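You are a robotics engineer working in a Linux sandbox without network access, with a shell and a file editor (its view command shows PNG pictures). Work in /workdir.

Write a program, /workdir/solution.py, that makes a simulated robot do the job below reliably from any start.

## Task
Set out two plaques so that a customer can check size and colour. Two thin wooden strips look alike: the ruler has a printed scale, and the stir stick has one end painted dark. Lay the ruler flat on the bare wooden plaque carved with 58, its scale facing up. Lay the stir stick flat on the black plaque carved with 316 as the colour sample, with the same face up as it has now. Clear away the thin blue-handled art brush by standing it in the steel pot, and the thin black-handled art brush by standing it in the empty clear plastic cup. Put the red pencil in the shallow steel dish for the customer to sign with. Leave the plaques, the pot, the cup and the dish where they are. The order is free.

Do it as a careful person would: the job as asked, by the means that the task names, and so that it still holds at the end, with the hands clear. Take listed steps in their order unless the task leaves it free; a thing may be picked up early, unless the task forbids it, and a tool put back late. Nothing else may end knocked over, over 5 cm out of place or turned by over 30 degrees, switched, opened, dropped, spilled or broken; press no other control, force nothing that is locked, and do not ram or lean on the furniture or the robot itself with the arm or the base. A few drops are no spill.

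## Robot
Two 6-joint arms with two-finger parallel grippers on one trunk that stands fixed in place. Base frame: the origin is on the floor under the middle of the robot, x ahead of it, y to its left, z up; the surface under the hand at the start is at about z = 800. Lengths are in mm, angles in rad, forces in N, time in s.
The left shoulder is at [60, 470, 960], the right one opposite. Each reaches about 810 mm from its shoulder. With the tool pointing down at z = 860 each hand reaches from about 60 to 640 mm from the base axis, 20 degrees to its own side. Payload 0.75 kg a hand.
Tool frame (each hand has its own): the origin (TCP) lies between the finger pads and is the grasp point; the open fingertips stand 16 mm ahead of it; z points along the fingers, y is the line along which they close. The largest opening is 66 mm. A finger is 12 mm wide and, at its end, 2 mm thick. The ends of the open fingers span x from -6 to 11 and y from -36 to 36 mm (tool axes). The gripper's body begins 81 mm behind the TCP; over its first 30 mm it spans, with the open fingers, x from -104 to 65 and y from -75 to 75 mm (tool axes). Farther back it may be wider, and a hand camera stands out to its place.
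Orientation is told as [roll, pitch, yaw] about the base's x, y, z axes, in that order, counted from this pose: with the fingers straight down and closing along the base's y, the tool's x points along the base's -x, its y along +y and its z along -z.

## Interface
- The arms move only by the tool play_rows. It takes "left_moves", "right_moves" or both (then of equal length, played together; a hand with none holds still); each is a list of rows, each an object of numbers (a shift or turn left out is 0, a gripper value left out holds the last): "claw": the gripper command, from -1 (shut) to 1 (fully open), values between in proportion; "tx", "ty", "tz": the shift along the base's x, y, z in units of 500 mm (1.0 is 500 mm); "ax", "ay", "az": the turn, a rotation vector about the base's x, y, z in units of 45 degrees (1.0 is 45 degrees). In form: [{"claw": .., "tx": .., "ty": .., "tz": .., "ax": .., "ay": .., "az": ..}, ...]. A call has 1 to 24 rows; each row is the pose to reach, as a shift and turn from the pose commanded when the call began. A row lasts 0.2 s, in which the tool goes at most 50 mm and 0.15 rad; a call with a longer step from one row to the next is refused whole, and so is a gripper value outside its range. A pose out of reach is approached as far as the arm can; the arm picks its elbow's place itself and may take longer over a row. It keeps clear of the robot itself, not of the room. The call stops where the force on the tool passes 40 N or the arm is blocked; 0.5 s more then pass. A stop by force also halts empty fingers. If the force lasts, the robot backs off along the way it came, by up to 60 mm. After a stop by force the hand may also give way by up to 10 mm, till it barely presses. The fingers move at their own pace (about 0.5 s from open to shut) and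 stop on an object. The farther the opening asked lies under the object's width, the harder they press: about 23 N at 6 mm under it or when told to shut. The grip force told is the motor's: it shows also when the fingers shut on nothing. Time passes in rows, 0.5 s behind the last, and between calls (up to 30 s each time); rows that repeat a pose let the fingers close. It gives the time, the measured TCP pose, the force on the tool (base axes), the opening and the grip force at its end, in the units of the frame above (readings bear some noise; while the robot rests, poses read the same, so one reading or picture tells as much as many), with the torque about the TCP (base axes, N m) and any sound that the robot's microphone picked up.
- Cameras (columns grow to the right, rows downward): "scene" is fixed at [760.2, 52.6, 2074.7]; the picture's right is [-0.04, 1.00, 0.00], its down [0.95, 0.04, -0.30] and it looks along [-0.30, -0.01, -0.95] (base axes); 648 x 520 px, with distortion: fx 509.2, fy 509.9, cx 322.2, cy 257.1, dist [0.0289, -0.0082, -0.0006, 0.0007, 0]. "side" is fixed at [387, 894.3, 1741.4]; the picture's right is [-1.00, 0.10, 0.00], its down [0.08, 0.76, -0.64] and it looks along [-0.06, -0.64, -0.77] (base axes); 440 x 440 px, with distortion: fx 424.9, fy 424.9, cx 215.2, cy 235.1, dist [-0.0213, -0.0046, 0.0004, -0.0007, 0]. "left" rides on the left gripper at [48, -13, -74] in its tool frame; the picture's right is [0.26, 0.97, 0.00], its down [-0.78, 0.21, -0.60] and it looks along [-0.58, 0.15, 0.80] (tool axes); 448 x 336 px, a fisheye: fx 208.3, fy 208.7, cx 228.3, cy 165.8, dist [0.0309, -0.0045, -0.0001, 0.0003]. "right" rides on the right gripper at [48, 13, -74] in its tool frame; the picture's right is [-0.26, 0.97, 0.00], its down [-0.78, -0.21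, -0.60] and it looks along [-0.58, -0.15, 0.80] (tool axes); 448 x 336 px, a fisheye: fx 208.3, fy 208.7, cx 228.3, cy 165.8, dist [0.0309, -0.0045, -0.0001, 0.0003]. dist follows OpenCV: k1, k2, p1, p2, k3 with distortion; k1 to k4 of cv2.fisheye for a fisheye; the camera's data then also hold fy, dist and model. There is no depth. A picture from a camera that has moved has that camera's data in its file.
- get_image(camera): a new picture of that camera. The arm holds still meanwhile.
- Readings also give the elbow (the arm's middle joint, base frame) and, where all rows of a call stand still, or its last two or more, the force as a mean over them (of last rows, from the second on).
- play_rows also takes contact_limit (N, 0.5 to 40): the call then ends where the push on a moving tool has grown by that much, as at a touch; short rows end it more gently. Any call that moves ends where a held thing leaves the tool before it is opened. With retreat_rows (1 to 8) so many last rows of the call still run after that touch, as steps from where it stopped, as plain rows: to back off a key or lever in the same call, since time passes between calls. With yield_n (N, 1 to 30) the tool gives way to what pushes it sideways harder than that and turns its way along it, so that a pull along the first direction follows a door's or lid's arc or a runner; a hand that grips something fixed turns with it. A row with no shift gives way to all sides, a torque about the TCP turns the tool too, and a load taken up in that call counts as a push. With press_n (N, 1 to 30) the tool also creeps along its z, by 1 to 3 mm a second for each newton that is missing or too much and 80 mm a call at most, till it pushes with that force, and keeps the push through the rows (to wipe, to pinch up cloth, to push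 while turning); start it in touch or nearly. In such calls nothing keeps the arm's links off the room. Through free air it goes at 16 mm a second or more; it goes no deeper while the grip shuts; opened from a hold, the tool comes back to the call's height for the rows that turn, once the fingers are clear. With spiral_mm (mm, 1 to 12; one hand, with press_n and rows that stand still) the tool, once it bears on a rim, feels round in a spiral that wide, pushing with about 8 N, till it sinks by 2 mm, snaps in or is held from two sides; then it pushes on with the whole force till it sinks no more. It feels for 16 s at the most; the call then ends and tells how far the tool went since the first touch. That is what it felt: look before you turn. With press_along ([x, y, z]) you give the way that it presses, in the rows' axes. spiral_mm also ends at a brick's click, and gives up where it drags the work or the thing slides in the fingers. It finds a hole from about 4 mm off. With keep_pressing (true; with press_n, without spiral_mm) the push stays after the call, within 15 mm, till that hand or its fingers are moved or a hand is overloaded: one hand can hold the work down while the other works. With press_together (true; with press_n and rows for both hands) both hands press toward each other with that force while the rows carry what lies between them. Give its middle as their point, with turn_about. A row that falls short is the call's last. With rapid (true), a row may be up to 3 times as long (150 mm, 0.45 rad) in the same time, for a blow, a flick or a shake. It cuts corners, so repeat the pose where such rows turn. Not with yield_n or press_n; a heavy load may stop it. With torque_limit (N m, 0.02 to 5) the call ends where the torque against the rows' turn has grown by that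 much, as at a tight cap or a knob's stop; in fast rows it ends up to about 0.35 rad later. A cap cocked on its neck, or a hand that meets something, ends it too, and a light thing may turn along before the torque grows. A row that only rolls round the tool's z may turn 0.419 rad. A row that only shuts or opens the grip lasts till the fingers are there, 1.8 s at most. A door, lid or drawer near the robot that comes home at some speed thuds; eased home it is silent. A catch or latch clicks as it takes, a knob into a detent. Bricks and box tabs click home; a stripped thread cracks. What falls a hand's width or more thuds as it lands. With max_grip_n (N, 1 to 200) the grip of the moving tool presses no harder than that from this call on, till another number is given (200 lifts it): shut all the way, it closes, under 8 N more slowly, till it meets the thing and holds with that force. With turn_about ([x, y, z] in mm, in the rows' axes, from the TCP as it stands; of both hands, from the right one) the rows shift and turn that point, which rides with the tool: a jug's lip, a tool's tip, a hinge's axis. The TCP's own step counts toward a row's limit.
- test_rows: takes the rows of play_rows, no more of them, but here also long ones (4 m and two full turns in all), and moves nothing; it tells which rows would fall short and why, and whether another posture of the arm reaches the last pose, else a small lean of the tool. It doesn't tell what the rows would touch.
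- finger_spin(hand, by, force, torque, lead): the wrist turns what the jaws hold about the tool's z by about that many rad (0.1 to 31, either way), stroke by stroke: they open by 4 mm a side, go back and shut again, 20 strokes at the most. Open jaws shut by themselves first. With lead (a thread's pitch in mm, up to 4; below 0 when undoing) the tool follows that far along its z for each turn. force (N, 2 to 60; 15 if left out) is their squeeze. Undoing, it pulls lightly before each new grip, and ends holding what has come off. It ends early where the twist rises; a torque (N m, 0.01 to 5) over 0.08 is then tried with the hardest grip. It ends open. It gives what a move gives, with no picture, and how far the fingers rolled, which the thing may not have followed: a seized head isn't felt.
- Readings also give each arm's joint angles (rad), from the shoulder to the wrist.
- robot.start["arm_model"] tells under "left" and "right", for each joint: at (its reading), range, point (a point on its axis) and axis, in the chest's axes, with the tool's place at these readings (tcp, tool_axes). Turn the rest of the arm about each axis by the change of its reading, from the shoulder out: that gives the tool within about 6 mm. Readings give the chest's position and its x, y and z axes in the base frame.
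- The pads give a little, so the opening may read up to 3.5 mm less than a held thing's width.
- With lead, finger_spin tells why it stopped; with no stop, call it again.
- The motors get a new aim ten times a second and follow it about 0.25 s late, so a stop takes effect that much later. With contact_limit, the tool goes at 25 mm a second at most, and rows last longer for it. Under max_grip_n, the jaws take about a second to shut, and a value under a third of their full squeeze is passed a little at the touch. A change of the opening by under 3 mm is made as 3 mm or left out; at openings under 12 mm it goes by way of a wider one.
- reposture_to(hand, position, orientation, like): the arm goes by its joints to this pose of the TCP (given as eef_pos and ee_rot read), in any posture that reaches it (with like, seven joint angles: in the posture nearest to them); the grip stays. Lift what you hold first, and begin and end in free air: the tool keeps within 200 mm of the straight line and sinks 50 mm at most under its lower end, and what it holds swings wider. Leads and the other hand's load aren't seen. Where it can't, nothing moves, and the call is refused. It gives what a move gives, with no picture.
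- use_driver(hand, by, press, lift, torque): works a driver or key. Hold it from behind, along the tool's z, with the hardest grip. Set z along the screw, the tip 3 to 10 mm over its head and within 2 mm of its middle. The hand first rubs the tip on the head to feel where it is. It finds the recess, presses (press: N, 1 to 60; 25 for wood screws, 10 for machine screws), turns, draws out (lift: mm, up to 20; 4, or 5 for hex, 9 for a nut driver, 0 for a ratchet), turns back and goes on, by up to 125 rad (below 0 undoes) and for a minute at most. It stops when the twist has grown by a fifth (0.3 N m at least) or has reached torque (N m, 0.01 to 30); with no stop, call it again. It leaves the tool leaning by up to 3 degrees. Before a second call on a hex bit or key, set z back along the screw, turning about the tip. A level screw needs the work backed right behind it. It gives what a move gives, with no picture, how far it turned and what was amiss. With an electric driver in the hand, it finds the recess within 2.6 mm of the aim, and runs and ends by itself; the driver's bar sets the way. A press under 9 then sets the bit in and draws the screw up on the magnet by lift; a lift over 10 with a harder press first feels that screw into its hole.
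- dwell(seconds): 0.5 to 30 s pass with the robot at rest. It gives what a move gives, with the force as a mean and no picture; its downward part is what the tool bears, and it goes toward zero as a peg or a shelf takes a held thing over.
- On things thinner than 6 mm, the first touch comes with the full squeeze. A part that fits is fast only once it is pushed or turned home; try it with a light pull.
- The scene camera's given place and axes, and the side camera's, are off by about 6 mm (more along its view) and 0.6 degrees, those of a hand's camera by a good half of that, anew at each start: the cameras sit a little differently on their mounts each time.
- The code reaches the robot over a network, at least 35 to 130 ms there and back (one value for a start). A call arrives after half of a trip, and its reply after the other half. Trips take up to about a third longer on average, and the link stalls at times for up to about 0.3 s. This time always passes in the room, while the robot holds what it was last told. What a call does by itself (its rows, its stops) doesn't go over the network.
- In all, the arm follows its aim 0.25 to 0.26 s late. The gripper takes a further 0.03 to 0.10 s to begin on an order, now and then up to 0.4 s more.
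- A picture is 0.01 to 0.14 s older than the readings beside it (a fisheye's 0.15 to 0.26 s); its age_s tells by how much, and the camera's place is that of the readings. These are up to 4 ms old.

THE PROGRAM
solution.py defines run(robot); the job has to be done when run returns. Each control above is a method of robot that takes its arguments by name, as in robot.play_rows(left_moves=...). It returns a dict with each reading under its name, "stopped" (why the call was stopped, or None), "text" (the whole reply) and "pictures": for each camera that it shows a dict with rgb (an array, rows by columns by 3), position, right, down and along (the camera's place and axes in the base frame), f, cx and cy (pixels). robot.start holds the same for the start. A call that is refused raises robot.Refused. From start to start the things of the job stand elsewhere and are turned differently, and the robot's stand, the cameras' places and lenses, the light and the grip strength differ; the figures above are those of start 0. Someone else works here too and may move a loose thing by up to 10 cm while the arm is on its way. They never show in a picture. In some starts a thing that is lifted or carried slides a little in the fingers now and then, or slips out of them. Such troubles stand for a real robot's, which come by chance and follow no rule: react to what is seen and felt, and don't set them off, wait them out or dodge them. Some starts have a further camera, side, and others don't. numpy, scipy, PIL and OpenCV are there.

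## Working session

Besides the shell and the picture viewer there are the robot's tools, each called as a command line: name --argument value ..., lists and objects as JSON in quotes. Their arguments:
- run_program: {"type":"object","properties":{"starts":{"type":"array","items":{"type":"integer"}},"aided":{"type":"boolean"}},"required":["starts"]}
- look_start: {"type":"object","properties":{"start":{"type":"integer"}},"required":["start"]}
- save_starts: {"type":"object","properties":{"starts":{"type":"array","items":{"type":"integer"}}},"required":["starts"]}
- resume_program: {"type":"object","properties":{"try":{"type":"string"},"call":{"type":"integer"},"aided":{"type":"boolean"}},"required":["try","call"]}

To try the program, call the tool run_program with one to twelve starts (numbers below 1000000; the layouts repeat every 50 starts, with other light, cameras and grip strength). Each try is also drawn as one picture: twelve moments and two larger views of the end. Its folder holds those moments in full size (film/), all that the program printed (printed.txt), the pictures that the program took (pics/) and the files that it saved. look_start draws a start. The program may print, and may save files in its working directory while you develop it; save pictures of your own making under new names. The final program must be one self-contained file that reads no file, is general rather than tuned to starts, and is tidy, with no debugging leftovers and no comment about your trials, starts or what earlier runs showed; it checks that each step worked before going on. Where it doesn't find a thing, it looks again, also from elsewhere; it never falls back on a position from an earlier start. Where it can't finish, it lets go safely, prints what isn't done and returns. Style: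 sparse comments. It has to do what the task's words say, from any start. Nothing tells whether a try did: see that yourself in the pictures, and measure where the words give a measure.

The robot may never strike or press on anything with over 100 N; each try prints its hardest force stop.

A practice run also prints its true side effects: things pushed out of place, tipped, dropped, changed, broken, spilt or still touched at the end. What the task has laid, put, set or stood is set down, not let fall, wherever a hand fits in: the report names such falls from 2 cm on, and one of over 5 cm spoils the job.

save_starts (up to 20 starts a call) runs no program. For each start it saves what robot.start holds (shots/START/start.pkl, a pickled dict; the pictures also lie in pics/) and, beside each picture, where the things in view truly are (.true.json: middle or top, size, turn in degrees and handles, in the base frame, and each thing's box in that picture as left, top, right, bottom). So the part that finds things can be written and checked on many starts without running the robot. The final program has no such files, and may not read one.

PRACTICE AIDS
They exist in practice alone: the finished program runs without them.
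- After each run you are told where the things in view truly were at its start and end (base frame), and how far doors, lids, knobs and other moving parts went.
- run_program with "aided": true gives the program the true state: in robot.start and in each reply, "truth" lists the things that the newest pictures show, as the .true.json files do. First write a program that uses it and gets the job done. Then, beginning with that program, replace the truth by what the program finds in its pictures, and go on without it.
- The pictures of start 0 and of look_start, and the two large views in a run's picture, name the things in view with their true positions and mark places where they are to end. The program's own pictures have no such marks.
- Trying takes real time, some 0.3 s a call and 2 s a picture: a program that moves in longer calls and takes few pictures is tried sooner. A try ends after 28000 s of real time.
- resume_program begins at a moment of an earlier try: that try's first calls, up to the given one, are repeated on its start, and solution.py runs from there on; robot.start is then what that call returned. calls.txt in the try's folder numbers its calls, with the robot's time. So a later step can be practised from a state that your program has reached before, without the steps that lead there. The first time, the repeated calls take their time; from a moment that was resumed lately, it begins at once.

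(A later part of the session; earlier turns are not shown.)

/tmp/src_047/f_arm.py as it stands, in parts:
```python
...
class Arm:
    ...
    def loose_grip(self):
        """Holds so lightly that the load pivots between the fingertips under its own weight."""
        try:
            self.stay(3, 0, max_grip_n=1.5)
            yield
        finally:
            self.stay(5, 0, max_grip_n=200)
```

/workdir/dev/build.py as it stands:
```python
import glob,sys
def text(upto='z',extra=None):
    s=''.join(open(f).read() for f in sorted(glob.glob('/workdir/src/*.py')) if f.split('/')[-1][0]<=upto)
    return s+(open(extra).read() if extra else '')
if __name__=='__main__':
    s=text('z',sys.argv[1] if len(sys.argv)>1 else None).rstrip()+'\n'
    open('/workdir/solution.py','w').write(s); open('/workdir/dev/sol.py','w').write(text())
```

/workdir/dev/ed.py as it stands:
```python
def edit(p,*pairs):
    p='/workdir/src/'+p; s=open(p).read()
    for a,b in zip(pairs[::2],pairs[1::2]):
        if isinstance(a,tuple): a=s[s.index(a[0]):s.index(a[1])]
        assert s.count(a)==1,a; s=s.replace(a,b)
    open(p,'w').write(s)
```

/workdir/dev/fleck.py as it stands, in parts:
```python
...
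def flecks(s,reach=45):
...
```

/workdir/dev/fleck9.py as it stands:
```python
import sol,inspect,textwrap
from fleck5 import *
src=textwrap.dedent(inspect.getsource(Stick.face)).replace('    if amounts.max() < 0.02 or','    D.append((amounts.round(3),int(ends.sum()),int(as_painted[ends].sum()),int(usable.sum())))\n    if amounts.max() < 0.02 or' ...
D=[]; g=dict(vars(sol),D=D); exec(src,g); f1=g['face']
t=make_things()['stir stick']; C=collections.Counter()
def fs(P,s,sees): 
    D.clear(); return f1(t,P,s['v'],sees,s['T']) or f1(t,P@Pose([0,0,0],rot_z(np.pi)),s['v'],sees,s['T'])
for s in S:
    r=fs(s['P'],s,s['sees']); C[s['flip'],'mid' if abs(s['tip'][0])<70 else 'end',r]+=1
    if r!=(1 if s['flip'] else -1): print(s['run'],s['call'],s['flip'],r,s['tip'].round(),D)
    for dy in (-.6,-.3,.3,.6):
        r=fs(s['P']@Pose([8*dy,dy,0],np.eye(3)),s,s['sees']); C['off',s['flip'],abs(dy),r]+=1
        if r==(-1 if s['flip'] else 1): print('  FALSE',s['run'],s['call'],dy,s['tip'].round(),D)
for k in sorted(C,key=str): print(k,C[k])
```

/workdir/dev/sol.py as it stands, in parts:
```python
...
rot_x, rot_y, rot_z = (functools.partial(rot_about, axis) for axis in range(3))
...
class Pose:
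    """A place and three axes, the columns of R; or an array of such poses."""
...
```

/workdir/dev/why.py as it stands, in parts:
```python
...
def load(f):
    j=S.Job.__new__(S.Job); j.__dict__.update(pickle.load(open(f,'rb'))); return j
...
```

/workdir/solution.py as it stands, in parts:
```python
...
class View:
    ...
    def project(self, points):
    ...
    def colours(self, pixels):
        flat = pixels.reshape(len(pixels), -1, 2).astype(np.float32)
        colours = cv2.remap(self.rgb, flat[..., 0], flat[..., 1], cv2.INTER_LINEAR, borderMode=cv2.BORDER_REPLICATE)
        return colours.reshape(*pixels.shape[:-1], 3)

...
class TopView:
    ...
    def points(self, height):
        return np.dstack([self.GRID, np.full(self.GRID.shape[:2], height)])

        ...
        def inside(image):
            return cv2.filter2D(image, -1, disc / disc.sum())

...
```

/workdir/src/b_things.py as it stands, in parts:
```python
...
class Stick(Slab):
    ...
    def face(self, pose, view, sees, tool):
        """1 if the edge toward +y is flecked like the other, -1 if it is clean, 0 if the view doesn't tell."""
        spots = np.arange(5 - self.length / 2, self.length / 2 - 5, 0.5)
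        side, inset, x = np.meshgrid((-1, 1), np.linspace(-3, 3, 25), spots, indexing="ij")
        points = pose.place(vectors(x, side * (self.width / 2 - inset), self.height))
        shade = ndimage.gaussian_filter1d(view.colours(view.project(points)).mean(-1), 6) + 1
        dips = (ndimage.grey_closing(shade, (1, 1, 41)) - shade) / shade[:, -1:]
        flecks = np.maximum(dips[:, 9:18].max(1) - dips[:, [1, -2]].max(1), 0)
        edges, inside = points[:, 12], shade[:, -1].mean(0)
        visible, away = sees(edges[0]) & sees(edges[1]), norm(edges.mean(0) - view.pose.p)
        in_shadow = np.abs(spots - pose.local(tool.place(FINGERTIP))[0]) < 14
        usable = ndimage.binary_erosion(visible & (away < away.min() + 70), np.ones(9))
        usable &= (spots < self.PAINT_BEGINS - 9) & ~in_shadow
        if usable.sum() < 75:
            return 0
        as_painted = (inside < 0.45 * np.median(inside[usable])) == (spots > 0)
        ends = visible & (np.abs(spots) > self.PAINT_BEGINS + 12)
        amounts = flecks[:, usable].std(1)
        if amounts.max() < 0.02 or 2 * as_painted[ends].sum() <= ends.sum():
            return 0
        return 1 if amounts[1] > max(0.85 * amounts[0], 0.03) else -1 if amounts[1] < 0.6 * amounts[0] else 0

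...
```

```bash
cd /workdir/dev; export OMP_NUM_THREADS=1; python - <<'E'
from ed import edit
edit('b_things.py',
'''        shade = ndimage.gaussian_filter1d(view.colours(view.project(points)).mean(-1), 6) + 1
''','''        colours = ndimage.gaussian_filter1d(view.colours(view.project(points)), 6, axis=2)
        shade, warmth = colours.mean(-1) + 1, colours[:, -1].mean(0) @ [1, 0, -1]
''',
'''        edges, inside = points[:, 12], shade[:, -1].mean(0)
''','''        edges = points[:, 12]
''',
'''        as_painted = (inside < 0.45 * np.median(inside[usable])) == (spots > 0)
''','''        as_painted = (warmth < 0.4 * np.median(warmth[usable])) == (spots > 0)
''',
'''2 * as_painted[ends].sum() <= ends.sum():''','''as_painted[ends].sum() <= 0.75 * ends.sum():''')
E
python build.py; python fleck9.py; sed -n '/^class Stick/,/^class Rod/p' ../solution.py; awk 'length>120' ../solution.py; python tturn.py 0 1 2 3 4 5 6 7 25 13
```

```text
043_start243 20 False 0 [-456. -200.   10.] [(array([0.008, 0.001], dtype=float32), 238, 238, 154)]
044_start293 10 False 0 [-512. -239.   11.] [(array([0.019, 0.001], dtype=float32), 214, 214, 155)]
  FALSE 044_start320 70 -0.6 [-45.   1.  13.] [(array([0.05 , 0.049], dtype=float32), 136, 136, 265)]
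046_start2013 10 False 0 [511.  -0.   9.] [(array([0.02 , 0.048], dtype=float32), 271, 15, 136)]
052_start4004 30 False 0 [137.  -0.  11.] [(array([0.203, 0.073], dtype=float32), 271, 0, 137)]
052_start4005 29 False 0 [136.  -1.  12.] [(array([0.142, 0.018], dtype=float32), 136, 92, 96)]
052_start4006 32 False 0 [137.  -1.  11.] [(array([0.159, 0.019], dtype=float32), 271, 68, 145)]
052_start4007 33 False 0 [137.   1.  13.] [(array([0.162, 0.053], dtype=float32), 134, 0, 85)]
052_start4008 39 False 0 [138.   2.  14.] [(array([0.207, 0.024], dtype=float32), 271, 4, 146)]
053_start4000 70 False 0 [137.   1.  11.] [(array([0.169, 0.055], dtype=float32), 271, 0, 141)]
053_start4000 124 True 0 [138.  -0.  13.] [(array([0.172, 0.109], dtype=float32), 271, 0, 144)]
053_start4012 107 True 0 [136.  -1.  14.] [(array([0.033, 0.188], dtype=float32), 136, 17, 91)]
053_start4016 91 True 0 [137.   2.  12.] [(array([0.005, 0.092], dtype=float32), 271, 0, 146)]
053_start4016 136 False 0 [  89. -116.   12.] []
053_start4018 98 True 0 [135.   0.  12.] [(array([0.115, 0.1  ], dtype=float32), 271, 0, 141)]
053_start4020 72 False 0 [137.   0.  11.] [(array([0.191, 0.01 ], dtype=float32), 271, 30, 142)]
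053_start4020 126 True 0 [138.   0.  14.] [(array([0.01 , 0.152], dtype=float32), 136, 0, 98)]
053_start4025 70 False 0 [-139.    1.   12.] [(array([0.017, 0.01 ], dtype=float32), 126, 126, 81)]
053_start4043 10 False 0 [-513. -238.   10.] [(array([0.005, 0.002], dtype=float32), 151, 151, 152)]
053_start4043 42 False 0 [137.   1.  13.] [(array([0.234, 0.057], dtype=float32), 271, 73, 144)]
('off', False, 0.3, -1) 217
('off', False, 0.3, 0) 29
('off', False, 0.6, -1) 215
('off', False, 0.6, 0) 30
('off', False, 0.6, 1) 1
('off', True, 0.3, 0) 10
('off', True, 0.3, 1) 58
('off', True, 0.6, 0) 10
('off', True, 0.6, 1) 58
(False, 'end', -1) 14
(False, 'end', 0) 14
(False, 'mid', -1) 95
(True, 'end', 0) 5
(True, 'end', 1) 1
(True, 'mid', 1) 28
class Stick(Slab):
    """Its painted end lies toward +x. The faces differ only in the dark flecks along their edges."""

    PAINT_BEGINS = 65
    first_face = 0

    def face(self, pose, view, sees, tool):
        """1 if the edge toward +y is flecked like the other, -1 if it is clean, 0 if the view doesn't tell."""
        spots = np.arange(5 - self.length / 2, self.length / 2 - 5, 0.5)
        side, inset, x = np.meshgrid((-1, 1), np.linspace(-3, 3, 25), spots, indexing="ij")
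        points = pose.place(vectors(x, side * (self.width / 2 - inset), self.height))
        colours = ndimage.gaussian_filter1d(view.colours(view.project(points)), 6, axis=2)
        shade, warmth = colours.mean(-1) + 1, colours[:, -1].mean(0) @ [1, 0, -1]
        dips = (ndimage.grey_closing(shade, (1, 1, 41)) - shade) / shade[:, -1:]
        flecks = np.maximum(dips[:, 9:18].max(1) - dips[:, [1, -2]].max(1), 0)
        edges = points[:, 12]
        visible, away = sees(edges[0]) & sees(edges[1]), norm(edges.mean(0) - view.pose.p)
        in_shadow = np.abs(spots - pose.local(tool.place(FINGERTIP))[0]) < 14
        usable = ndimage.binary_erosion(visible & (away < away.min() + 70), np.ones(9))
        usable &= (spots < self.PAINT_BEGINS - 9) & ~in_shadow
        if usable.sum() < 75:
            return 0
        as_painted = (warmth < 0.4 * np.median(warmth[usable])) == (spots > 0)
        ends = visible & (np.abs(spots) > self.PAINT_BEGINS + 12)
        amounts = flecks[:, usable].std(1)
        if amounts.max() < 0.02 or as_painted[ends].sum() <= 0.75 * ends.sum():
            return 0
        return 1 if amounts[1] > max(0.85 * amounts[0], 0.03) else -1 if amounts[1] < 0.6 * amounts[0] else 0

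    def seems_overturned(self, view, sees, tool):
        end_for_end = self.pose @ Pose([0, 0, 0], rot_z(np.pi))
        face = self.face(self.pose, view, sees, tool) or self.face(end_for_end, view, sees, tool)
        self.first_face = self.first_face or face
        return face != self.first_face if face else self.overturned


class Rod(Thing):
0 r carry 11 [ 410. -410.] | NONE 3.5s
1 r carry 11 [ 410. -380.] | r carry 13 [ 440. -410.] 0.9s
2 r carry 13 [ 440. -410.] | r carry 14 [ 440. -410.] 0.8s
3 r carry 30 [ 320. -410.] | r carry 17 [ 260. -440.] 8.4s
4 r carry 11 [ 410. -410.] | r carry 12 [ 410. -410.] 0.7s
5 r turn 0 | r carry 12 [ 440. -470.] 0.3s
6 r turn 0 | r carry 14 [ 440. -440.] 0.3s
7 r carry 13 [ 410. -530.] | r carry 13 [ 410. -530.] 1.1s
25 r carry 12 [ 440. -440.] | r carry 13 [ 440. -440.] 1.0s
13 r carry 11 [ 440. -500.] | r carry 12 [ 440. -500.] 3.6s
```

```bash
cd /workdir/dev; export OMP_NUM_THREADS=1; python - <<'E'
from ed import edit
edit('b_things.py',
'''        shade, warmth = colours.mean(-1) + 1, colours[:, -1].mean(0) @ [1, 0, -1]
''','''        shade, painted = colours.mean(-1) + 1, colours[:, -1].mean(0) @ [1, 0, -1] < 16
''',
'''        if usable.sum() < 75:
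            return 0
        as_painted = (warmth < 0.4 * np.median(warmth[usable])) == (spots > 0)
        ends = visible & (np.abs(spots) > self.PAINT_BEGINS + 12)
        amounts = flecks[:, usable].std(1)
        if amounts.max() < 0.02 or as_painted[ends].sum() <= 0.75 * ends.sum():
            return 0
        return 1 if amounts[1] > max(0.85 * amounts[0], 0.03) else -1 if amounts[1] < 0.6 * amounts[0] else 0
''','''        if usable.sum() < 75 or np.mean((painted == (spots > self.PAINT_BEGINS))[visible]) < 0.85:
            return 0
        right, left = flecks[:, usable].std(1)
        return 1 if left > max(0.85 * right, 0.03) else -1 if right > max(1.7 * left, 0.02) else 0
''',
'''1 if the edge toward +y is flecked like the other, -1 if it is clean, 0 if the view doesn't tell.''',
'''1 if the left edge is flecked like the right one, -1 if it is clean, 0 if the view doesn't tell.''')
E
python build.py; sed -i "s/^src=.*/src=textwrap.dedent(inspect.getsource(Stick.face)).replace('    if usable.sum() < 75','    D.append((flecks[:,usable].std(1).round(3),round(np.mean((painted == (spots > self.PAINT_BEGINS))[visible]),2),int(usable.sum())))\\\\n    if usable.sum() < 75')/" fleck9.py; cat >> fleck9.py <<'E'
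M=[]
for s in S:
    if abs(s['tip'][0])<150 and abs(s['tip'][1])<20:
        D.clear(); f1(t,s['P'],s['v'],s['sees'],s['T']); f1(t,s['P']@Pose([0,0,0],rot_z(np.pi)),s['v'],s['sees'],s['T']); M.append((D[0][1],D[1][1]))
M=np.array(M); print(np.percentile(M,[0,1,50,99,100],axis=0))
E
python fleck9.py
```

```text
043_start193 10 False 0 [-513. -239.   12.] [(array([0.027, 0.001], dtype=float32), np.float64(0.4), 155), (array([nan, nan], dtype=float32), np.float64(0.09), 0)]
043_start243 10 False 0 [-512. -240.   11.] [(array([0.022, 0.001], dtype=float32), np.float64(0.43), 155), (array([nan, nan], dtype=float32), np.float64(0.06), 0)]
043_start243 20 False 0 [-456. -200.   10.] [(array([0.008, 0.001], dtype=float32), np.float64(0.54), 154), (array([nan, nan], dtype=float32), np.float64(0.02), 0)]
044_start293 10 False 0 [-512. -239.   11.] [(array([0.019, 0.001], dtype=float32), np.float64(0.48), 155), (array([nan, nan], dtype=float32), np.float64(0.02), 0)]
  FALSE 044_start320 70 -0.6 [-45.   1.  13.] [(array([0.05 , 0.049], dtype=float32), np.float64(1.0), 265)]
046_start2013 10 False 0 [511.  -0.   9.] [(array([nan, nan], dtype=float32), np.float64(0.9), 0), (array([0.02 , 0.048], dtype=float32), np.float64(0.53), 136)]
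052_start4001 31 False 0 [136.   1.  13.] [(array([nan, nan], dtype=float32), np.float64(1.0), 0), (array([0.154, 0.039], dtype=float32), np.float64(0.0), 85)]
052_start4004 30 False 0 [137.  -0.  11.] [(array([0.004, 0.   ], dtype=float32), np.float64(1.0), 4), (array([0.203, 0.073], dtype=float32), np.float64(0.45), 137)]
052_start4005 29 False 0 [136.  -1.  12.] [(array([nan, nan], dtype=float32), np.float64(1.0), 0), (array([0.142, 0.018], dtype=float32), np.float64(0.0), 96)]
052_start4006 32 False 0 [137.  -1.  11.] [(array([0.013, 0.   ], dtype=float32), np.float64(0.99), 11), (array([0.159, 0.019], dtype=float32), np.float64(0.46), 145)]
052_start4007 33 False 0 [137.   1.  13.] [(array([nan, nan], dtype=float32), np.float64(1.0), 0), (array([0.162, 0.053], dtype=float32), np.float64(0.0), 85)]
052_start4008 39 False 0 [138.   2.  14.] [(array([0., 0.], dtype=float32), np.float64(1.0), 11), (array([0.207, 0.024], dtype=float32), np.float64(0.45), 146)]
053_start4000 70 False 0 [137.   1.  11.] [(array([0.006, 0.003], dtype=float32), np.float64(0.99), 8), (array([0.169, 0.055], dtype=float32), np.float64(0.46), 141)]
053_start4000 124 True 0 [138.  -0.  13.] [(array([0.003, 0.007], dtype=float32), np.float64(1.0), 9), (array([0.172, 0.109], dtype=float32), np.float64(0.45), 144)]
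053_start4012 107 True 0 [136.  -1.  14.] [(array([nan, nan], dtype=float32), np.float64(1.0), 0), (array([0.033, 0.188], dtype=float32), np.float64(0.0), 91)]
053_start4016 91 True 0 [137.   2.  12.] [(array([0., 0.], dtype=float32), np.float64(1.0), 12), (array([0.005, 0.092], dtype=float32), np.float64(0.45), 146)]
053_start4016 136 False 0 [  89. -116.   12.] [(array([0.034, 0.   ], dtype=float32), np.float64(1.0), 51), (array([0.   , 0.034], dtype=float32), np.float64(1.0), 51)]
053_start4018 98 True 0 [135.   0.  12.] [(array([0.014, 0.01 ], dtype=float32), np.float64(1.0), 11), (array([0.115, 0.1  ], dtype=float32), np.float64(0.45), 141)]
053_start4020 72 False 0 [137.   0.  11.] [(array([0.   , 0.001], dtype=float32), np.float64(0.99), 8), (array([0.191, 0.01 ], dtype=float32), np.float64(0.46), 142)]
053_start4020 126 True 0 [138.   0.  14.] [(array([nan, nan], dtype=float32), np.float64(1.0), 0), (array([0.01 , 0.152], dtype=float32), np.float64(0.0), 98)]
053_start4025 70 False 0 [-139.    1.   12.] [(array([0.017, 0.01 ], dtype=float32), np.float64(1.0), 81), (array([nan, nan], dtype=float32), np.float64(0.0), 0)]
053_start4043 10 False 0 [-513. -238.   10.] [(array([0.005, 0.002], dtype=float32), np.float64(0.4), 152), (array([nan, nan], dtype=float32), np.float64(0.03), 0)]
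053_start4043 42 False 0 [137.   1.  13.] [(array([0.002, 0.006], dtype=float32), np.float64(0.99), 10), (array([0.234, 0.057], dtype=float32), np.float64(0.46), 144)]
('off', False, 0.3, -1) 212
('off', False, 0.3, 0) 34
('off', False, 0.6, -1) 211
('off', False, 0.6, 0) 34
('off', False, 0.6, 1) 1
('off', True, 0.3, 0) 10
('off', True, 0.3, 1) 58
('off', True, 0.6, 0) 10
('off', True, 0.6, 1) 58
(False, 'end', -1) 11
(False, 'end', 0) 17
(False, 'mid', -1) 95
(True, 'end', 0) 5
(True, 'end', 1) 1
(True, 'mid', 1) 28
[[0.98 0.  ]
 [0.98 0.  ]
 [1.   0.57]
 [1.   0.62]
 [1.   0.63]]
```

```bash
cd /workdir/dev; export OMP_NUM_THREADS=1; python build.py flipexp.py
```

```text
(no output)
```

run_program --starts '[4013,4025,4000,4043]' --aided true

```text
start 4013: the program ran to its end; ended at 414 s after 243 calls; force stops 0; side effects: none; picture: runs/054_start4013/film.png
truly, at the start (base frame, mm): ruler middle [420.0, -420.0, 801.0], turned -90.0 degrees; bare plaque middle [624.0, -457.0, 809.0], turned -96.0 degrees; stir stick middle [420.0, 90.0, 802.0], turned -90.0 degrees; black plaque middle [560.0, 60.0, 809.0], turned -90.0 degrees; art brush middle [356.0, 114.0, 805.0], turned 100.0 degrees; brush pot middle [471.0, -209.0, 852.0], turned -117.0 degrees; art brush middle [304.0, -413.0, 805.0], turned -67.0 degrees; mixing cup middle [315.0, -234.0, 843.0], turned 99.0 degrees; pencil middle [273.0, -71.0, 804.0], turned 83.0 degrees; steel parts dish middle [480.0, 412.0, 820.0], turned 175.0 degrees
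truly, at the end (base frame, mm): ruler middle [623.0, -455.0, 821.0], turned -96.0 degrees; bare plaque middle [624.0, -457.0, 809.0], turned -96.0 degrees; stir stick middle [549.0, 70.0, 821.0], turned 90.0 degrees; black plaque middle [560.0, 61.0, 809.0], turned -90.0 degrees; art brush middle [574.0, -224.0, 899.0], turned -32.0 degrees; brush pot middle [552.0, -209.0, 852.0], turned -117.0 degrees; art brush middle [315.0, -274.0, 891.0], turned -91.0 degrees; mixing cup middle [315.0, -233.0, 843.0], turned 99.0 degrees; pencil middle [450.0, 441.0, 835.0], turned 135.0 degrees; steel parts dish middle [480.0, 412.0, 820.0], turned 175.0 degrees
Trying again: EXPERIMENT turn it.
Trying again: the stir stick lies upside down.

start 4025: the program ran to its end; ended at 343 s after 213 calls; force stops 0; side effects: none; picture: runs/054_start4025/film.png
truly, at the start (base frame, mm): ruler middle [493.0, -442.0, 801.0], turned 84.0 degrees; bare plaque middle [610.0, -350.0, 809.0], turned -90.0 degrees; stir stick middle [470.0, 140.0, 802.0], turned -90.0 degrees; black plaque middle [610.0, 111.0, 809.0], turned -90.0 degrees; art brush middle [392.0, 130.0, 805.0], turned -71.0 degrees; brush pot middle [500.0, -110.0, 852.0], turned -90.0 degrees; art brush middle [316.0, -421.0, 805.0], turned 87.0 degrees; mixing cup middle [363.0, -206.0, 843.0], turned 144.0 degrees; pencil middle [351.0, -104.0, 804.0], turned 177.0 degrees; steel parts dish middle [535.0, 416.0, 820.0], turned -73.0 degrees; right table drawer middle [511.0, -255.0, 701.0], slid to 0.0 (shut 0.0, open 320.0)
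truly, at the end (base frame, mm): ruler middle [610.0, -350.0, 822.0], turned 90.0 degrees; bare plaque middle [610.0, -350.0, 809.0], turned -90.0 degrees; stir stick middle [597.0, 126.0, 821.0], turned 90.0 degrees; black plaque middle [609.0, 111.0, 809.0], turned -90.0 degrees; art brush middle [526.0, -116.0, 899.0], turned -13.0 degrees; brush pot middle [500.0, -110.0, 852.0], turned -90.0 degrees; art brush middle [322.0, -205.0, 891.0], turned 179.0 degrees; mixing cup middle [363.0, -206.0, 843.0], turned 144.0 degrees; pencil middle [515.0, 389.0, 833.0], turned -121.0 degrees; steel parts dish middle [535.0, 416.0, 820.0], turned -73.0 degrees
truly, parts that move: right table drawer slides from 0 (shut) to 320 (open) mm: 0 at the start, 0 to 0 on the way, 0 at the end; middle table drawer slides from 0 (shut) to 320 (open) mm: 0 at the start, 0 to 0 on the way, 0 at the end
Trying again: EXPERIMENT turn it.

start 4000: the program ran to its end; ended at 360 s after 215 calls; force stops 0; side effects: none; picture: runs/054_start4000/film.png
truly, at the start (base frame, mm): ruler middle [437.0, -365.0, 801.0], turned -98.0 degrees; bare plaque middle [672.0, -346.0, 809.0], turned -94.0 degrees; stir stick middle [470.0, 190.0, 802.0], turned -90.0 degrees; black plaque middle [610.0, 160.0, 809.0], turned -90.0 degrees; art brush middle [410.0, 179.0, 805.0], turned 110.0 degrees; brush pot middle [466.0, -4.0, 852.0], turned 87.0 degrees; art brush middle [333.0, -352.0, 805.0], turned -101.0 degrees; mixing cup middle [348.0, -134.0, 843.0], turned -67.0 degrees; pencil middle [320.0, 133.0, 804.0], turned 72.0 degrees; steel parts dish middle [372.0, 522.0, 820.0], turned 50.0 degrees
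truly, at the end (base frame, mm): ruler middle [662.0, -340.0, 821.0], turned -94.0 degrees; bare plaque middle [672.0, -346.0, 809.0], turned -94.0 degrees; stir stick middle [598.0, 155.0, 821.0], turned -90.0 degrees; black plaque middle [610.0, 160.0, 809.0], turned -90.0 degrees; art brush middle [491.0, -11.0, 899.0], turned -16.0 degrees; brush pot middle [466.0, -4.0, 852.0], turned 87.0 degrees; art brush middle [358.0, -173.0, 890.0], turned -74.0 degrees; mixing cup middle [348.0, -134.0, 843.0], turned -67.0 degrees; pencil middle [351.0, 556.0, 834.0], turned 121.0 degrees; steel parts dish middle [372.0, 522.0, 820.0], turned 50.0 degrees
truly, parts that move: right table drawer slides from 0 (shut) to 320 (open) mm: 0 at the start, 0 to 0 on the way, 0 at the end; middle table drawer slides from 0 (shut) to 320 (open) mm: 0 at the start, 0 to 0 on the way, 0 at the end
Trying again: EXPERIMENT turn it.
Trying again: the stir stick lies upside down.

start 4043: the program ran to its end; ended at 344 s after 199 calls; force stops 0; side effects: none; picture: runs/054_start4043/film.png
truly, at the start (base frame, mm): ruler middle [370.0, -320.0, 801.0], turned -90.0 degrees; bare plaque middle [505.0, -349.0, 809.0], turned -78.0 degrees; stir stick middle [341.0, 244.0, 802.0], turned 68.0 degrees; black plaque middle [510.0, 161.0, 809.0], turned -90.0 degrees; art brush middle [215.0, 324.0, 805.0], turned -87.0 degrees; brush pot middle [374.0, -31.0, 852.0], turned 55.0 degrees; art brush middle [229.0, -444.0, 805.0], turned 85.0 degrees; mixing cup middle [264.0, -170.0, 843.0], turned 42.0 degrees; pencil middle [230.0, 109.0, 804.0], turned -88.0 degrees; steel parts dish middle [363.0, 520.0, 820.0], turned 33.0 degrees
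truly, at the end (base frame, mm): ruler middle [505.0, -348.0, 821.0], turned -78.0 degrees; bare plaque middle [505.0, -349.0, 809.0], turned -78.0 degrees; stir stick middle [510.0, 157.0, 821.0], turned 90.0 degrees; black plaque middle [510.0, 161.0, 809.0], turned -90.0 degrees; art brush middle [373.0, -57.0, 899.0], turned -92.0 degrees; brush pot middle [374.0, -31.0, 852.0], turned 55.0 degrees; art brush middle [275.0, -206.0, 891.0], turned -76.0 degrees; mixing cup middle [263.0, -166.0, 843.0], turned 43.0 degrees; pencil middle [330.0, 530.0, 832.0], turned -16.0 degrees; steel parts dish middle [363.0, 520.0, 820.0], turned 33.0 degrees
Trying again: EXPERIMENT turn it.
Trying again: the stir stick lies upside down.
Trying again: the black brush is not where it was.
```

```bash
cd /workdir; for s in 4025 4013; do echo == $s; grep -n "EXPERIMENT\|PICK stir\|DELIVER stir\|FLECKED\|SETBACK\|TEXT" runs/054_start$s/log.txt | cut -c1-200; done; awk '/ turn$/{f=1} f{print} /EXPERIMENT over/{c=1} c&&n++>6{exit}' runs/054_start4025/log.txt | cut -c1-230 | tail -32
```

```text
== 4025
46:[30] PICK stir stick>black plaque left cost 8 spot -15 pitch 7 lean -0.00 flip 1 goal [20.  10.  28.8] carry
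54:[38] FLECKED -1 true tilt 0
55:[38] SETBACK EXPERIMENT turn it
63:[43] PICK stir stick>table left cost 10 spot 0 pitch 0 lean 0.00 flip 1 goal [0. 0. 2.] carry
76:[54] DELIVER stir stick>table left cost 0 spot 1 pitch -0 lean 0.00 flip 1 goal [0. 0. 2.] carry
87:[63] PICK stir stick>black plaque left cost 0 spot -137 pitch 11 lean 0.00 flip 0 goal None turn
106:[81] EXPERIMENT over
110:[83] PICK stir stick>black plaque left cost 8 spot 30 pitch 0 lean 0.00 flip 0 goal [20.  10.  28.8] carry
116:[88] FLECKED -1 true tilt 0
124:[93] DELIVER stir stick>black plaque left cost 7 spot 28 pitch 0 lean 0.01 flip 0 goal [20.  10.  28.8] carry
== 4013
43:[26] PICK stir stick>black plaque left cost 7 spot -30 pitch 7 lean -0.00 flip 1 goal [20.  10.  26.5] carry
51:[34] FLECKED -1 true tilt 0
52:[34] SETBACK EXPERIMENT turn it
58:[39] PICK stir stick>table left cost 11 spot -15 pitch 0 lean 0.00 flip 0 goal [0. 0. 2.] carry
73:[51] DELIVER stir stick>table left cost 0 spot -17 pitch 0 lean 0.01 flip 0 goal [0. 0. 2.] carry
84:[59] PICK stir stick>black plaque left cost 0 spot 137 pitch -11 lean 0.00 flip 0 goal None turn
107:[81] EXPERIMENT over
114:[83] PICK stir stick>black plaque left cost 7 spot 15 pitch 0 lean 0.00 flip 0 goal [20.  10.  28.8] carry
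121:[90] FLECKED 1 true tilt 180
122:[90] SETBACK the stir stick lies upside down
128:[95] PICK stir stick>black plaque left cost 0 spot -137 pitch 11 lean -0.00 flip 1 goal None turn
134:[100] FLECKED 1 true tilt 180
153:[114] PICK stir stick>black plaque left cost 8 spot 15 pitch -7 lean 0.00 flip 0 goal [20.  10.  28.8] carry
159:[119] FLECKED -1 true tilt 0
168:[125] DELIVER stir stick>black plaque left cost 6 spot 12 pitch -8 lean 0.00 flip 0 goal [20.  10.  28.8] carry
[63] PICK stir stick>black plaque left cost 0 spot -137 pitch 11 lean 0.00 flip 0 goal None turn
[64]  move l  [409. 478. 918.] err [-3.8 -1.4  3.1] [ 0.3  0.1 -0.3] F [2.1, -1.4, 6.1] o 42.8 t 109.0
[65] look left barepla:6/6 blackbr:0/1 blackpl:11/11 bluebru:15/15 e:6/6 dish:18/29 fingers:40/40 nearedg:14/14 pencil:17/17 e:3/3 sideedg:1/1 stirsti:79/79 e:8/8  dl [ 0.6 -0.3  0.7][-0.  -0.1 -0.1]
[66]  move l  [409. 478. 853.] err [4.3 1.  0.3] [ 0.2 -0.4  0.1] F [4.6, 0.0, 6.3] o 42.8 t 111.2
[67]  move l  [409. 478. 853.] err [-0.6 -0.4 -0.5] [-0.5  0.3 -0.2] F [16.2, 1.4, -2.9] o 42.8 t 112.2
[68]  move l  [409. 478. 829.] err [0.7 0.3 1.5] [ 0.1 -0.1  0.3] F [4.8, 1.6, 6.4] o 42.8 t 113.3
[69] look left blackbr:0/3 e:0/3 blackpl:10/10 bluebru:10/13 e:3/6 fingers:40/40 nearedg:4/4 pencil:1/3 e:1/3 stirsti:68/68 e:8/8  dl [ 0.3  0.  -0.4][-0.   0.1  0. ]
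[70]  move l  [409. 477. 819.] err [-0.9 -0.3 -0.2] [-0.1 -0.3 -0.2] F [2.0, 1.3, 6.9] o 42.8 t 114.7
[71]  press [400.4, 481.8, 817.3] [1.3, 2.1, 12.2] 43.2 116.1
[71]  touched [-0.7 -0.2  0.9]
[72]  press [399.7, 481.7, 817.5] [1.5, 0.3, 6.4] 25.9 117.5
[72]  jaws 0 -> 25.9 33.3 [407.1 476.6 818.7] 
[73]  move l  [407. 477. 854.] err [-1.   0.2  1.6] [ 0.2  0.2 -0.2] F [-1.6, -0.6, -10.1] o 25.9 t 119.5
[74] look left blackpl:5/5 dish:8/11 nearedg:8/8 pencil:8/8 e:3/3 stirsti:43/43 e:8/8  dl [ 0.1 -0.1  0.1][ 0. -0. -0.] grip [ 0.3 -0.   0.3][-0.8 -0.2 -0.4] est-true [ 5.6 -7.1 -1. ] tilt -0/0 yaw -90/-89.0
[76]  move l  [ 409.  381. 1122.] err [-0.1  1.4 -2.7] [0.2 0.1 0.6] F [-16.3, 3.3, -11.9] o 26.6 t 125.0
[79]  move l  [410. 200. 819.] err [-2.2 -0.1  2.2] [ 0.  -0.1 -0.3] F [5.2, -4.4, 5.6] o 25.9 t 136.7
[79] SEAT stir stick 800.0 [0. 0. 0.]
[80]  jaws 38 -> 37.8 0.1 [407.4 200.4 821.5] 
[81]  move l  [407. 200. 871.] err [ 1.3  2.8 -1.6] [-0.3 -0.2 -0.1] F [-2.2, 1.4, -9.6] o 37.8 t 141.1
[81] EXPERIMENT over
[82]  move l  [ 105.  225. 1100.] err [ 0.9 -2.4  1.1] [-0.4  0.1  0.3] F [3.3, -12.0, 7.2] o 65.9 t 144.2
[83] look scene barepla:36/47 blackbr:35/35 e:9/9 blackpl:56/56 bluebru:41/41 e:9/9 cup:33/41 dish:45/47 nearedg:74/74 pencil:23/23 e:6/6 pot:19/22 sideedg:28/28 stirsti:56/56 e:8/8 
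[83] SURVEY ruler* [ 9. -2.] stir st [ 5. -6.] bare pl [  5. -12.] black p [  6. -10.] blue br [ 6. -7.] black b [ 5. -7.] pencil [ 4. -6.] pot [ 5. -6.] cup [ 5. -7.] dish [ 7. -6.] shares 1.00 1.00
[83] PICK stir stick>black plaque left cost 8 spot 30 pitch 0 lean 0.00 flip 0 goal [20.  10.  28.8] carry
[84]  move l  [406.  34. 916.] err [-0.6 -1.2  0.3] [0.4 0.3 0. ] F [-18.4, 22.5, -3.7] o 42.8 t 148.0
[85] look left barepla:7/7 blackbr:4/4 e:3/3 blackpl:41/41 bluebru:17/17 e:3/3 cup:20/27 fingers:40/40 nearedg:13/13 pencil:19/19 e:3/3 pot:0/6 sideedg:18/18 stirsti:64/66 e:4/4  dl [-0.8  0.7 -0.8][ 0.  -0.2  0. ]
[86]  move l  [406.  35. 851.] err [0.3 1.1 3.2] [-0.1 -0.5  0.1] F [3.5, -5.1, 5.9] o 42.8 t 150.2
```

```bash
cd /workdir; for f in runs/05[0-4]*/log.txt; do awk -v f=$f '/ turn$/{t=1; print f, $0} t&&/ 11[0-9][0-9]\.\] err/{print "    ",$0; t=0}' $f | cut -c1-170; done | paste - - | awk '{print $1,$2,$4,$5,$(NF-2)}' ; grep -n "max_grip" -r dev/exp*.py | head -20
```

```text
runs/052_start4001/log.txt [25] stir stick>black 26.8
runs/052_start4002/log.txt [25] stir stick>black 26.8
runs/052_start4003/log.txt [28] stir stick>black 65.6
runs/052_start4003/log.txt [50] stir stick>black 26.9
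runs/052_start4004/log.txt [24] stir stick>black 26.8
runs/052_start4005/log.txt [24] stir stick>black 26.9
runs/052_start4006/log.txt [25] stir stick>black 26.7
runs/052_start4007/log.txt [24] stir stick>black 26.7
runs/052_start4008/log.txt [32] stir stick>black 26.8
runs/052_start4010/log.txt [27] stir stick>black 26.8
runs/052_start4011/log.txt [45] stir stick>black 26.9
runs/053_start4000/log.txt [65] stir stick>black 26.8
runs/053_start4000/log.txt [119] stir stick>black 26.8
runs/053_start4012/log.txt [66] stir stick>black 26.7
runs/053_start4012/log.txt [102] stir stick>black 26.7
runs/053_start4013/log.txt [62] stir stick>black 26.7
runs/053_start4016/log.txt [57] stir stick>black 26.9
runs/053_start4016/log.txt [86] stir stick>black 26.9
runs/053_start4018/log.txt [62] stir stick>black 26.6
runs/053_start4018/log.txt [93] stir stick>black 26.9
runs/053_start4020/log.txt [65] stir stick>black 26.9
runs/053_start4020/log.txt [121] stir stick>black 26.9
runs/053_start4025/log.txt [65] stir stick>black 26.6
runs/053_start4043/log.txt [37] stir stick>black 26.6
runs/053_start4043/log.txt [66] stir stick>black 26.6
runs/054_start4000/log.txt [63] stir stick>black 26.8
runs/054_start4000/log.txt [91] stir stick>black 26.8
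runs/054_start4013/log.txt [59] stir stick>black 26.7
runs/054_start4013/log.txt [95] stir stick>black 26.7
runs/054_start4025/log.txt [63] stir stick>black 26.6
runs/054_start4043/log.txt [36] stir stick>black 27.0
runs/054_start4043/log.txt [67] stir stick>black 26.6
dev/exp6.py:31:    def limit(n): job.robot.play_rows(**{hand + '_moves': [{'claw': -1}] * 3}, max_grip_n=n)
```

```bash
cd /workdir; python - <<'E'
import pickle
for r in ('054_start4025','054_start4013','054_start4000','054_start4043'):
    st,calls,_=pickle.load(open(f'runs/{r}/calls.pkl','rb'))
    on=0
    for i,c in enumerate(calls):
        s=str(c)
        if "'max_grip_n': 1.5" in s: on=4
        if on:
            on-=1
            rep=c[-1] if isinstance(c[-1],dict) else c[2]
            print(r,i,{k:rep[k] for k in rep if 'left_op' in k or 'left_grip' in k or k in('clock','left_ft_torque')}, 'max' if 'max_grip' in s else '')
E
```

```text
054_start4025 74 {'clock': 121.0, 'left_ft_torque': [0.17, -0.17, 0.0], 'left_opening': 26.6, 'left_grip_force': 4.0} max
054_start4025 75 {'clock': 125.0, 'left_ft_torque': [0.08, -0.33, 0.06], 'left_opening': 26.6, 'left_grip_force': 3.3} 
054_start4025 76 {'clock': 126.5, 'left_ft_torque': [0.07, -0.33, 0.03], 'left_opening': 25.9, 'left_grip_force': 30.3} max
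054_start4025 77 {'clock': 131.9, 'left_ft_torque': [-0.09, -0.28, -0.2], 'left_opening': 25.9, 'left_grip_force': 30.4} 
054_start4013 74 {'clock': 120.5, 'left_ft_torque': [-0.41, -0.16, -0.02], 'left_opening': 26.7, 'left_grip_force': 3.7} max
054_start4013 75 {'clock': 124.6, 'left_ft_torque': [-0.44, -0.2, -0.04], 'left_opening': 26.7, 'left_grip_force': 2.8} 
054_start4013 76 {'clock': 126.2, 'left_ft_torque': [-0.35, -0.12, -0.01], 'left_opening': 26.0, 'left_grip_force': 30.3} max
054_start4013 77 {'clock': 131.7, 'left_ft_torque': [-0.19, -0.23, 0.24], 'left_opening': 26.0, 'left_grip_force': 29.9} 
054_start4013 105 {'clock': 182.3, 'left_ft_torque': [0.22, 0.04, -0.05], 'left_opening': 26.7, 'left_grip_force': 2.9} max
054_start4013 106 {'clock': 186.4, 'left_ft_torque': [-0.38, -0.16, -0.05], 'left_opening': 26.7, 'left_grip_force': 2.5} 
054_start4013 107 {'clock': 188.1, 'left_ft_torque': [-0.42, -0.2, -0.02], 'left_opening': 26.0, 'left_grip_force': 29.7} max
054_start4013 108 {'clock': 193.6, 'left_ft_torque': [-0.02, -0.37, 0.26], 'left_opening': 26.0, 'left_grip_force': 29.9} 
054_start4000 73 {'clock': 121.6, 'left_ft_torque': [0.19, -0.47, 0.09], 'left_opening': 26.8, 'left_grip_force': 2.3} max
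054_start4000 74 {'clock': 125.4, 'left_ft_torque': [0.12, -0.48, 0.09], 'left_opening': 26.8, 'left_grip_force': 2.2} 
054_start4000 75 {'clock': 126.9, 'left_ft_torque': [0.11, -0.45, 0.08], 'left_opening': 26.0, 'left_grip_force': 24.4} max
054_start4000 76 {'clock': 132.3, 'left_ft_torque': [-0.06, -0.25, -0.23], 'left_opening': 26.0, 'left_grip_force': 24.1} 
054_start4000 102 {'clock': 181.2, 'left_ft_torque': [0.14, -0.11, 0.05], 'left_opening': 26.8, 'left_grip_force': 2.3} max
054_start4000 103 {'clock': 185.0, 'left_ft_torque': [0.16, -0.45, 0.08], 'left_opening': 26.8, 'left_grip_force': 2.7} 
054_start4000 104 {'clock': 186.5, 'left_ft_torque': [0.11, 0.46, -0.1], 'left_opening': 26.0, 'left_grip_force': 24.4} max
054_start4000 105 {'clock': 191.9, 'left_ft_torque': [-0.02, 0.13, 0.03], 'left_opening': 25.9, 'left_grip_force': 24.7} 
054_start4043 47 {'clock': 75.1, 'left_ft_torque': [0.09, -0.48, 0.04], 'left_opening': 26.6, 'left_grip_force': 2.9} max
054_start4043 48 {'clock': 79.0, 'left_ft_torque': [-0.25, -0.38, 0.06], 'left_opening': 27.0, 'left_grip_force': 1.7} 
054_start4043 49 {'clock': 80.6, 'left_ft_torque': [-0.26, -0.32, 0.03], 'left_opening': 25.9, 'left_grip_force': 20.9} max
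054_start4043 50 {'clock': 86.0, 'left_ft_torque': [-0.25, -0.23, -0.31], 'left_opening': 25.9, 'left_grip_force': 21.5} 
054_start4043 78 {'clock': 134.9, 'left_ft_torque': [-0.12, -0.41, 0.07], 'left_opening': 26.6, 'left_grip_force': 2.3} max
054_start4043 79 {'clock': 138.9, 'left_ft_torque': [-0.17, -0.42, 0.02], 'left_opening': 26.6, 'left_grip_force': 2.3} 
054_start4043 80 {'clock': 140.4, 'left_ft_torque': [-0.22, -0.31, -0.02], 'left_opening': 25.9, 'left_grip_force': 20.4} max
054_start4043 81 {'clock': 145.9, 'left_ft_torque': [-0.24, -0.25, -0.3], 'left_opening': 25.9, 'left_grip_force': 21.0} 
```

```bash
cd /workdir/dev; export OMP_NUM_THREADS=1; python - <<'E'
from ed import edit
edit('f_arm.py','max_grip_n=1.5','max_grip_n=1')
E
python build.py flipexp.py
```

```text
(no output)
```

run_program --starts '[4025,4043,4018,4016]' --aided true

```text
start 4025: the program ran to its end; ended at 412 s after 253 calls; force stops 1, the hardest at 40 N; side effects: none; picture: runs/055_start4025/film.png
truly, at the start (base frame, mm): ruler middle [493.0, -442.0, 801.0], turned 84.0 degrees; bare plaque middle [610.0, -350.0, 809.0], turned -90.0 degrees; stir stick middle [470.0, 140.0, 802.0], turned -90.0 degrees; black plaque middle [610.0, 111.0, 809.0], turned -90.0 degrees; art brush middle [392.0, 130.0, 805.0], turned -71.0 degrees; brush pot middle [500.0, -110.0, 852.0], turned -90.0 degrees; art brush middle [316.0, -421.0, 805.0], turned 87.0 degrees; mixing cup middle [363.0, -206.0, 843.0], turned 144.0 degrees; pencil middle [351.0, -104.0, 804.0], turned 177.0 degrees; steel parts dish middle [535.0, 416.0, 820.0], turned -73.0 degrees; right table drawer middle [511.0, -255.0, 701.0], slid to 0.0 (shut 0.0, open 320.0)
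truly, at the end (base frame, mm): ruler middle [610.0, -353.0, 821.0], turned 90.0 degrees; bare plaque middle [610.0, -350.0, 809.0], turned -90.0 degrees; stir stick middle [602.0, 128.0, 821.0], turned -90.0 degrees; black plaque middle [610.0, 111.0, 809.0], turned -90.0 degrees; art brush middle [526.0, -116.0, 899.0], turned -14.0 degrees; brush pot middle [500.0, -110.0, 852.0], turned -90.0 degrees; art brush middle [322.0, -205.0, 891.0], turned 179.0 degrees; mixing cup middle [363.0, -206.0, 843.0], turned 144.0 degrees; pencil middle [515.0, 386.0, 833.0], turned -121.0 degrees; steel parts dish middle [535.0, 416.0, 820.0], turned -73.0 degrees
truly, parts that move: right table drawer slides from 0 (shut) to 320 (open) mm: 0 at the start, 0 to 0 on the way, 0 at the end; middle table drawer slides from 0 (shut) to 320 (open) mm: 0 at the start, 0 to 0 on the way, 0 at the end
Trying again: EXPERIMENT turn it.
Trying again: the stir stick lies upside down.

start 4043: the program ran to its end; ended at 323 s after 189 calls; force stops 0; side effects: none; picture: runs/055_start4043/film.png
truly, at the start (base frame, mm): ruler middle [370.0, -320.0, 801.0], turned -90.0 degrees; bare plaque middle [505.0, -349.0, 809.0], turned -78.0 degrees; stir stick middle [341.0, 244.0, 802.0], turned 68.0 degrees; black plaque middle [510.0, 161.0, 809.0], turned -90.0 degrees; art brush middle [215.0, 324.0, 805.0], turned -87.0 degrees; brush pot middle [374.0, -31.0, 852.0], turned 55.0 degrees; art brush middle [229.0, -444.0, 805.0], turned 85.0 degrees; mixing cup middle [264.0, -170.0, 843.0], turned 42.0 degrees; pencil middle [230.0, 109.0, 804.0], turned -88.0 degrees; steel parts dish middle [363.0, 520.0, 820.0], turned 33.0 degrees
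truly, at the end (base frame, mm): ruler middle [505.0, -346.0, 821.0], turned -78.0 degrees; bare plaque middle [505.0, -348.0, 809.0], turned -78.0 degrees; stir stick middle [509.0, 156.0, 821.0], turned 90.0 degrees; black plaque middle [510.0, 161.0, 809.0], turned -90.0 degrees; art brush middle [374.0, -57.0, 899.0], turned -92.0 degrees; brush pot middle [374.0, -31.0, 852.0], turned 55.0 degrees; art brush middle [245.0, -206.0, 890.0], turned -118.0 degrees; mixing cup middle [264.0, -170.0, 843.0], turned 42.0 degrees; pencil middle [322.0, 531.0, 834.0], turned -16.0 degrees; steel parts dish middle [363.0, 520.0, 820.0], turned 33.0 degrees
Trying again: EXPERIMENT turn it.
Trying again: the stir stick lies upside down.

start 4018: the program ran to its end; ended at 420 s after 240 calls; force stops 0; side effects: none; picture: runs/055_start4018/film.png
truly, at the start (base frame, mm): ruler middle [424.0, -439.0, 801.0], turned -90.0 degrees; bare plaque middle [624.0, -440.0, 809.0], turned -91.0 degrees; stir stick middle [446.0, 54.0, 802.0], turned 84.0 degrees; black plaque middle [560.0, 111.0, 809.0], turned -90.0 degrees; art brush middle [305.0, 203.0, 805.0], turned 51.0 degrees; brush pot middle [446.0, -183.0, 852.0], turned -15.0 degrees; art brush middle [400.0, -477.0, 805.0], turned -90.0 degrees; mixing cup middle [326.0, -225.0, 843.0], turned 13.0 degrees; pencil middle [284.0, -16.0, 804.0], turned 81.0 degrees; steel parts dish middle [408.0, 485.0, 820.0], turned 29.0 degrees
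truly, at the end (base frame, mm): ruler middle [614.0, -431.0, 821.0], turned -92.0 degrees; bare plaque middle [624.0, -440.0, 809.0], turned -91.0 degrees; stir stick middle [549.0, 106.0, 821.0], turned 91.0 degrees; black plaque middle [560.0, 111.0, 809.0], turned -90.0 degrees; art brush middle [464.0, -202.0, 899.0], turned -43.0 degrees; brush pot middle [446.0, -183.0, 852.0], turned -15.0 degrees; art brush middle [326.0, -266.0, 890.0], turned -89.0 degrees; mixing cup middle [326.0, -224.0, 843.0], turned 13.0 degrees; pencil middle [377.0, 500.0, 833.0], turned 149.0 degrees; steel parts dish middle [408.0, 485.0, 820.0], turned 29.0 degrees
Trying again: EXPERIMENT turn it.
Trying again: the stir stick lies upside down.

start 4016: the program ran to its end; ended at 383 s after 225 calls; force stops 1, the hardest at 40 N; side effects: none; picture: runs/055_start4016/film.png
truly, at the start (base frame, mm): ruler middle [377.0, -378.0, 801.0], turned -89.0 degrees; bare plaque middle [514.0, -384.0, 809.0], turned 94.0 degrees; stir stick middle [392.0, 126.0, 802.0], turned 95.0 degrees; black plaque middle [510.0, 111.0, 809.0], turned -90.0 degrees; art brush middle [222.0, 259.0, 805.0], turned 89.0 degrees; brush pot middle [400.0, -110.0, 852.0], turned -90.0 degrees; art brush middle [302.0, -449.0, 805.0], turned 106.0 degrees; mixing cup middle [264.0, -130.0, 843.0], turned 129.0 degrees; pencil middle [265.0, 38.0, 804.0], turned -139.0 degrees; steel parts dish middle [310.0, 477.0, 820.0], turned -83.0 degrees
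truly, at the end (base frame, mm): ruler middle [514.0, -384.0, 822.0], turned -86.0 degrees; bare plaque middle [514.0, -384.0, 809.0], turned 94.0 degrees; stir stick middle [509.0, 114.0, 821.0], turned -90.0 degrees; black plaque middle [510.0, 111.0, 809.0], turned -90.0 degrees; art brush middle [400.0, -137.0, 899.0], turned -92.0 degrees; brush pot middle [400.0, -110.0, 852.0], turned -90.0 degrees; art brush middle [288.0, -164.0, 890.0], turned -55.0 degrees; mixing cup middle [264.0, -130.0, 843.0], turned 129.0 degrees; pencil middle [282.0, 494.0, 832.0], turned -31.0 degrees; steel parts dish middle [310.0, 477.0, 820.0], turned -83.0 degrees
Trying again: EXPERIMENT turn it.
Trying again: the stir stick lies upside down.
```

```bash
cd /workdir/dev; export OMP_NUM_THREADS=1; python build.py; cd ..; awk 'length>120' solution.py; wc -l solution.py; grep -n "open(\|pickle\|truth\|EXPERIMENT\|_log\|print(" solution.py; python -m pyflakes solution.py 2>&1 | head; cp solution.py /tmp/solution_056.py; rm -rf /tmp/src_056; cp -r src /tmp/src_056; sed -n 1,60p solution.py; grep -n "#" solution.py | cut -c1-160
```

```text
1890 solution.py
1868:                print(f"Trying again: {setback}.")
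1890:            print(f"Not done: the {thing.name} is not in its place at the {target.name}.")
python3.13: No module named pyflakes
"""Lays the ruler and the stir stick on their plaques, stands the brushes and puts the pencil in the dish.

The scene camera finds the things. The hand cameras follow their edges, which also tells where the
hands truly are, and every grasp and release is steered by that. Lengths in mm, angles in rad.
"""
import collections
import contextlib
import copy
import dataclasses
import functools
import itertools

import cv2
import numpy as np
from scipy import ndimage, optimize
from scipy.spatial.transform import Rotation

TABLE = 800.0
UP = np.array([0.0, 0.0, 1.0])
DOWN = np.diag([-1.0, 1.0, -1.0])
SIDE = {"left": -1, "right": 1}


# ---------------------------------------------------------------- geometry

def rot(vector):
    return Rotation.from_rotvec(vector).as_matrix()


def turn_of(matrix):
    return Rotation.from_matrix(np.array(matrix)).as_rotvec()


def rot_about(axis, angle):
    i, j = (axis + 1) % 3, (axis + 2) % 3
    R = np.zeros(np.shape(angle) + (3, 3))
    R[..., axis, axis] = 1
    R[..., i, i] = R[..., j, j] = np.cos(angle)
    R[..., j, i], R[..., i, j] = np.sin(angle), -np.sin(angle)
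    return R


rot_x, rot_y, rot_z = (functools.partial(rot_about, axis) for axis in range(3))


def norm(vector):
    return np.linalg.norm(vector, axis=-1)


def unit(vector):
    return vector / np.maximum(norm(vector), 1e-9)[..., None]


def dots(a, b):
    return (a * b).sum(-1)


def ramp(value, low, high):
    return np.clip((value - float(low)) / float(high - low), 0, 1)

24:# ---------------------------------------------------------------- geometry
160:# ---------------------------------------------------------------- the arms' kinematics and shape
237:# ---------------------------------------------------------------- the things and their outlines
239:# Colour mixes in which a thing is darker than the table.
521:# ---------------------------------------------------------------- finding the things from above
725:# ---------------------------------------------------------------- what is known, refined by every picture
776:        # The joints' offsets mostly cancel at the fingertips where the tool points down.
815:            # A rod bears it only by passing under its middle line.
1100:# ---------------------------------------------------------------- choosing grasps, places and ways
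1436:# ---------------------------------------------------------------- moving an arm
1550:# ---------------------------------------------------------------- the job
1573:    # ------------------------------------------------------------ looking
1628:            # A strip that fell onto its plaque is taken up again. The search tells best how it lies lengthwise.
1648:        # Rods first, as a strip may have come to rest on one.
1712:    # ------------------------------------------------------------ moving
1833:    # ------------------------------------------------------------ deciding
1845:            # The cameras' errors can make a thing seem nearer to the platform than it is.
```

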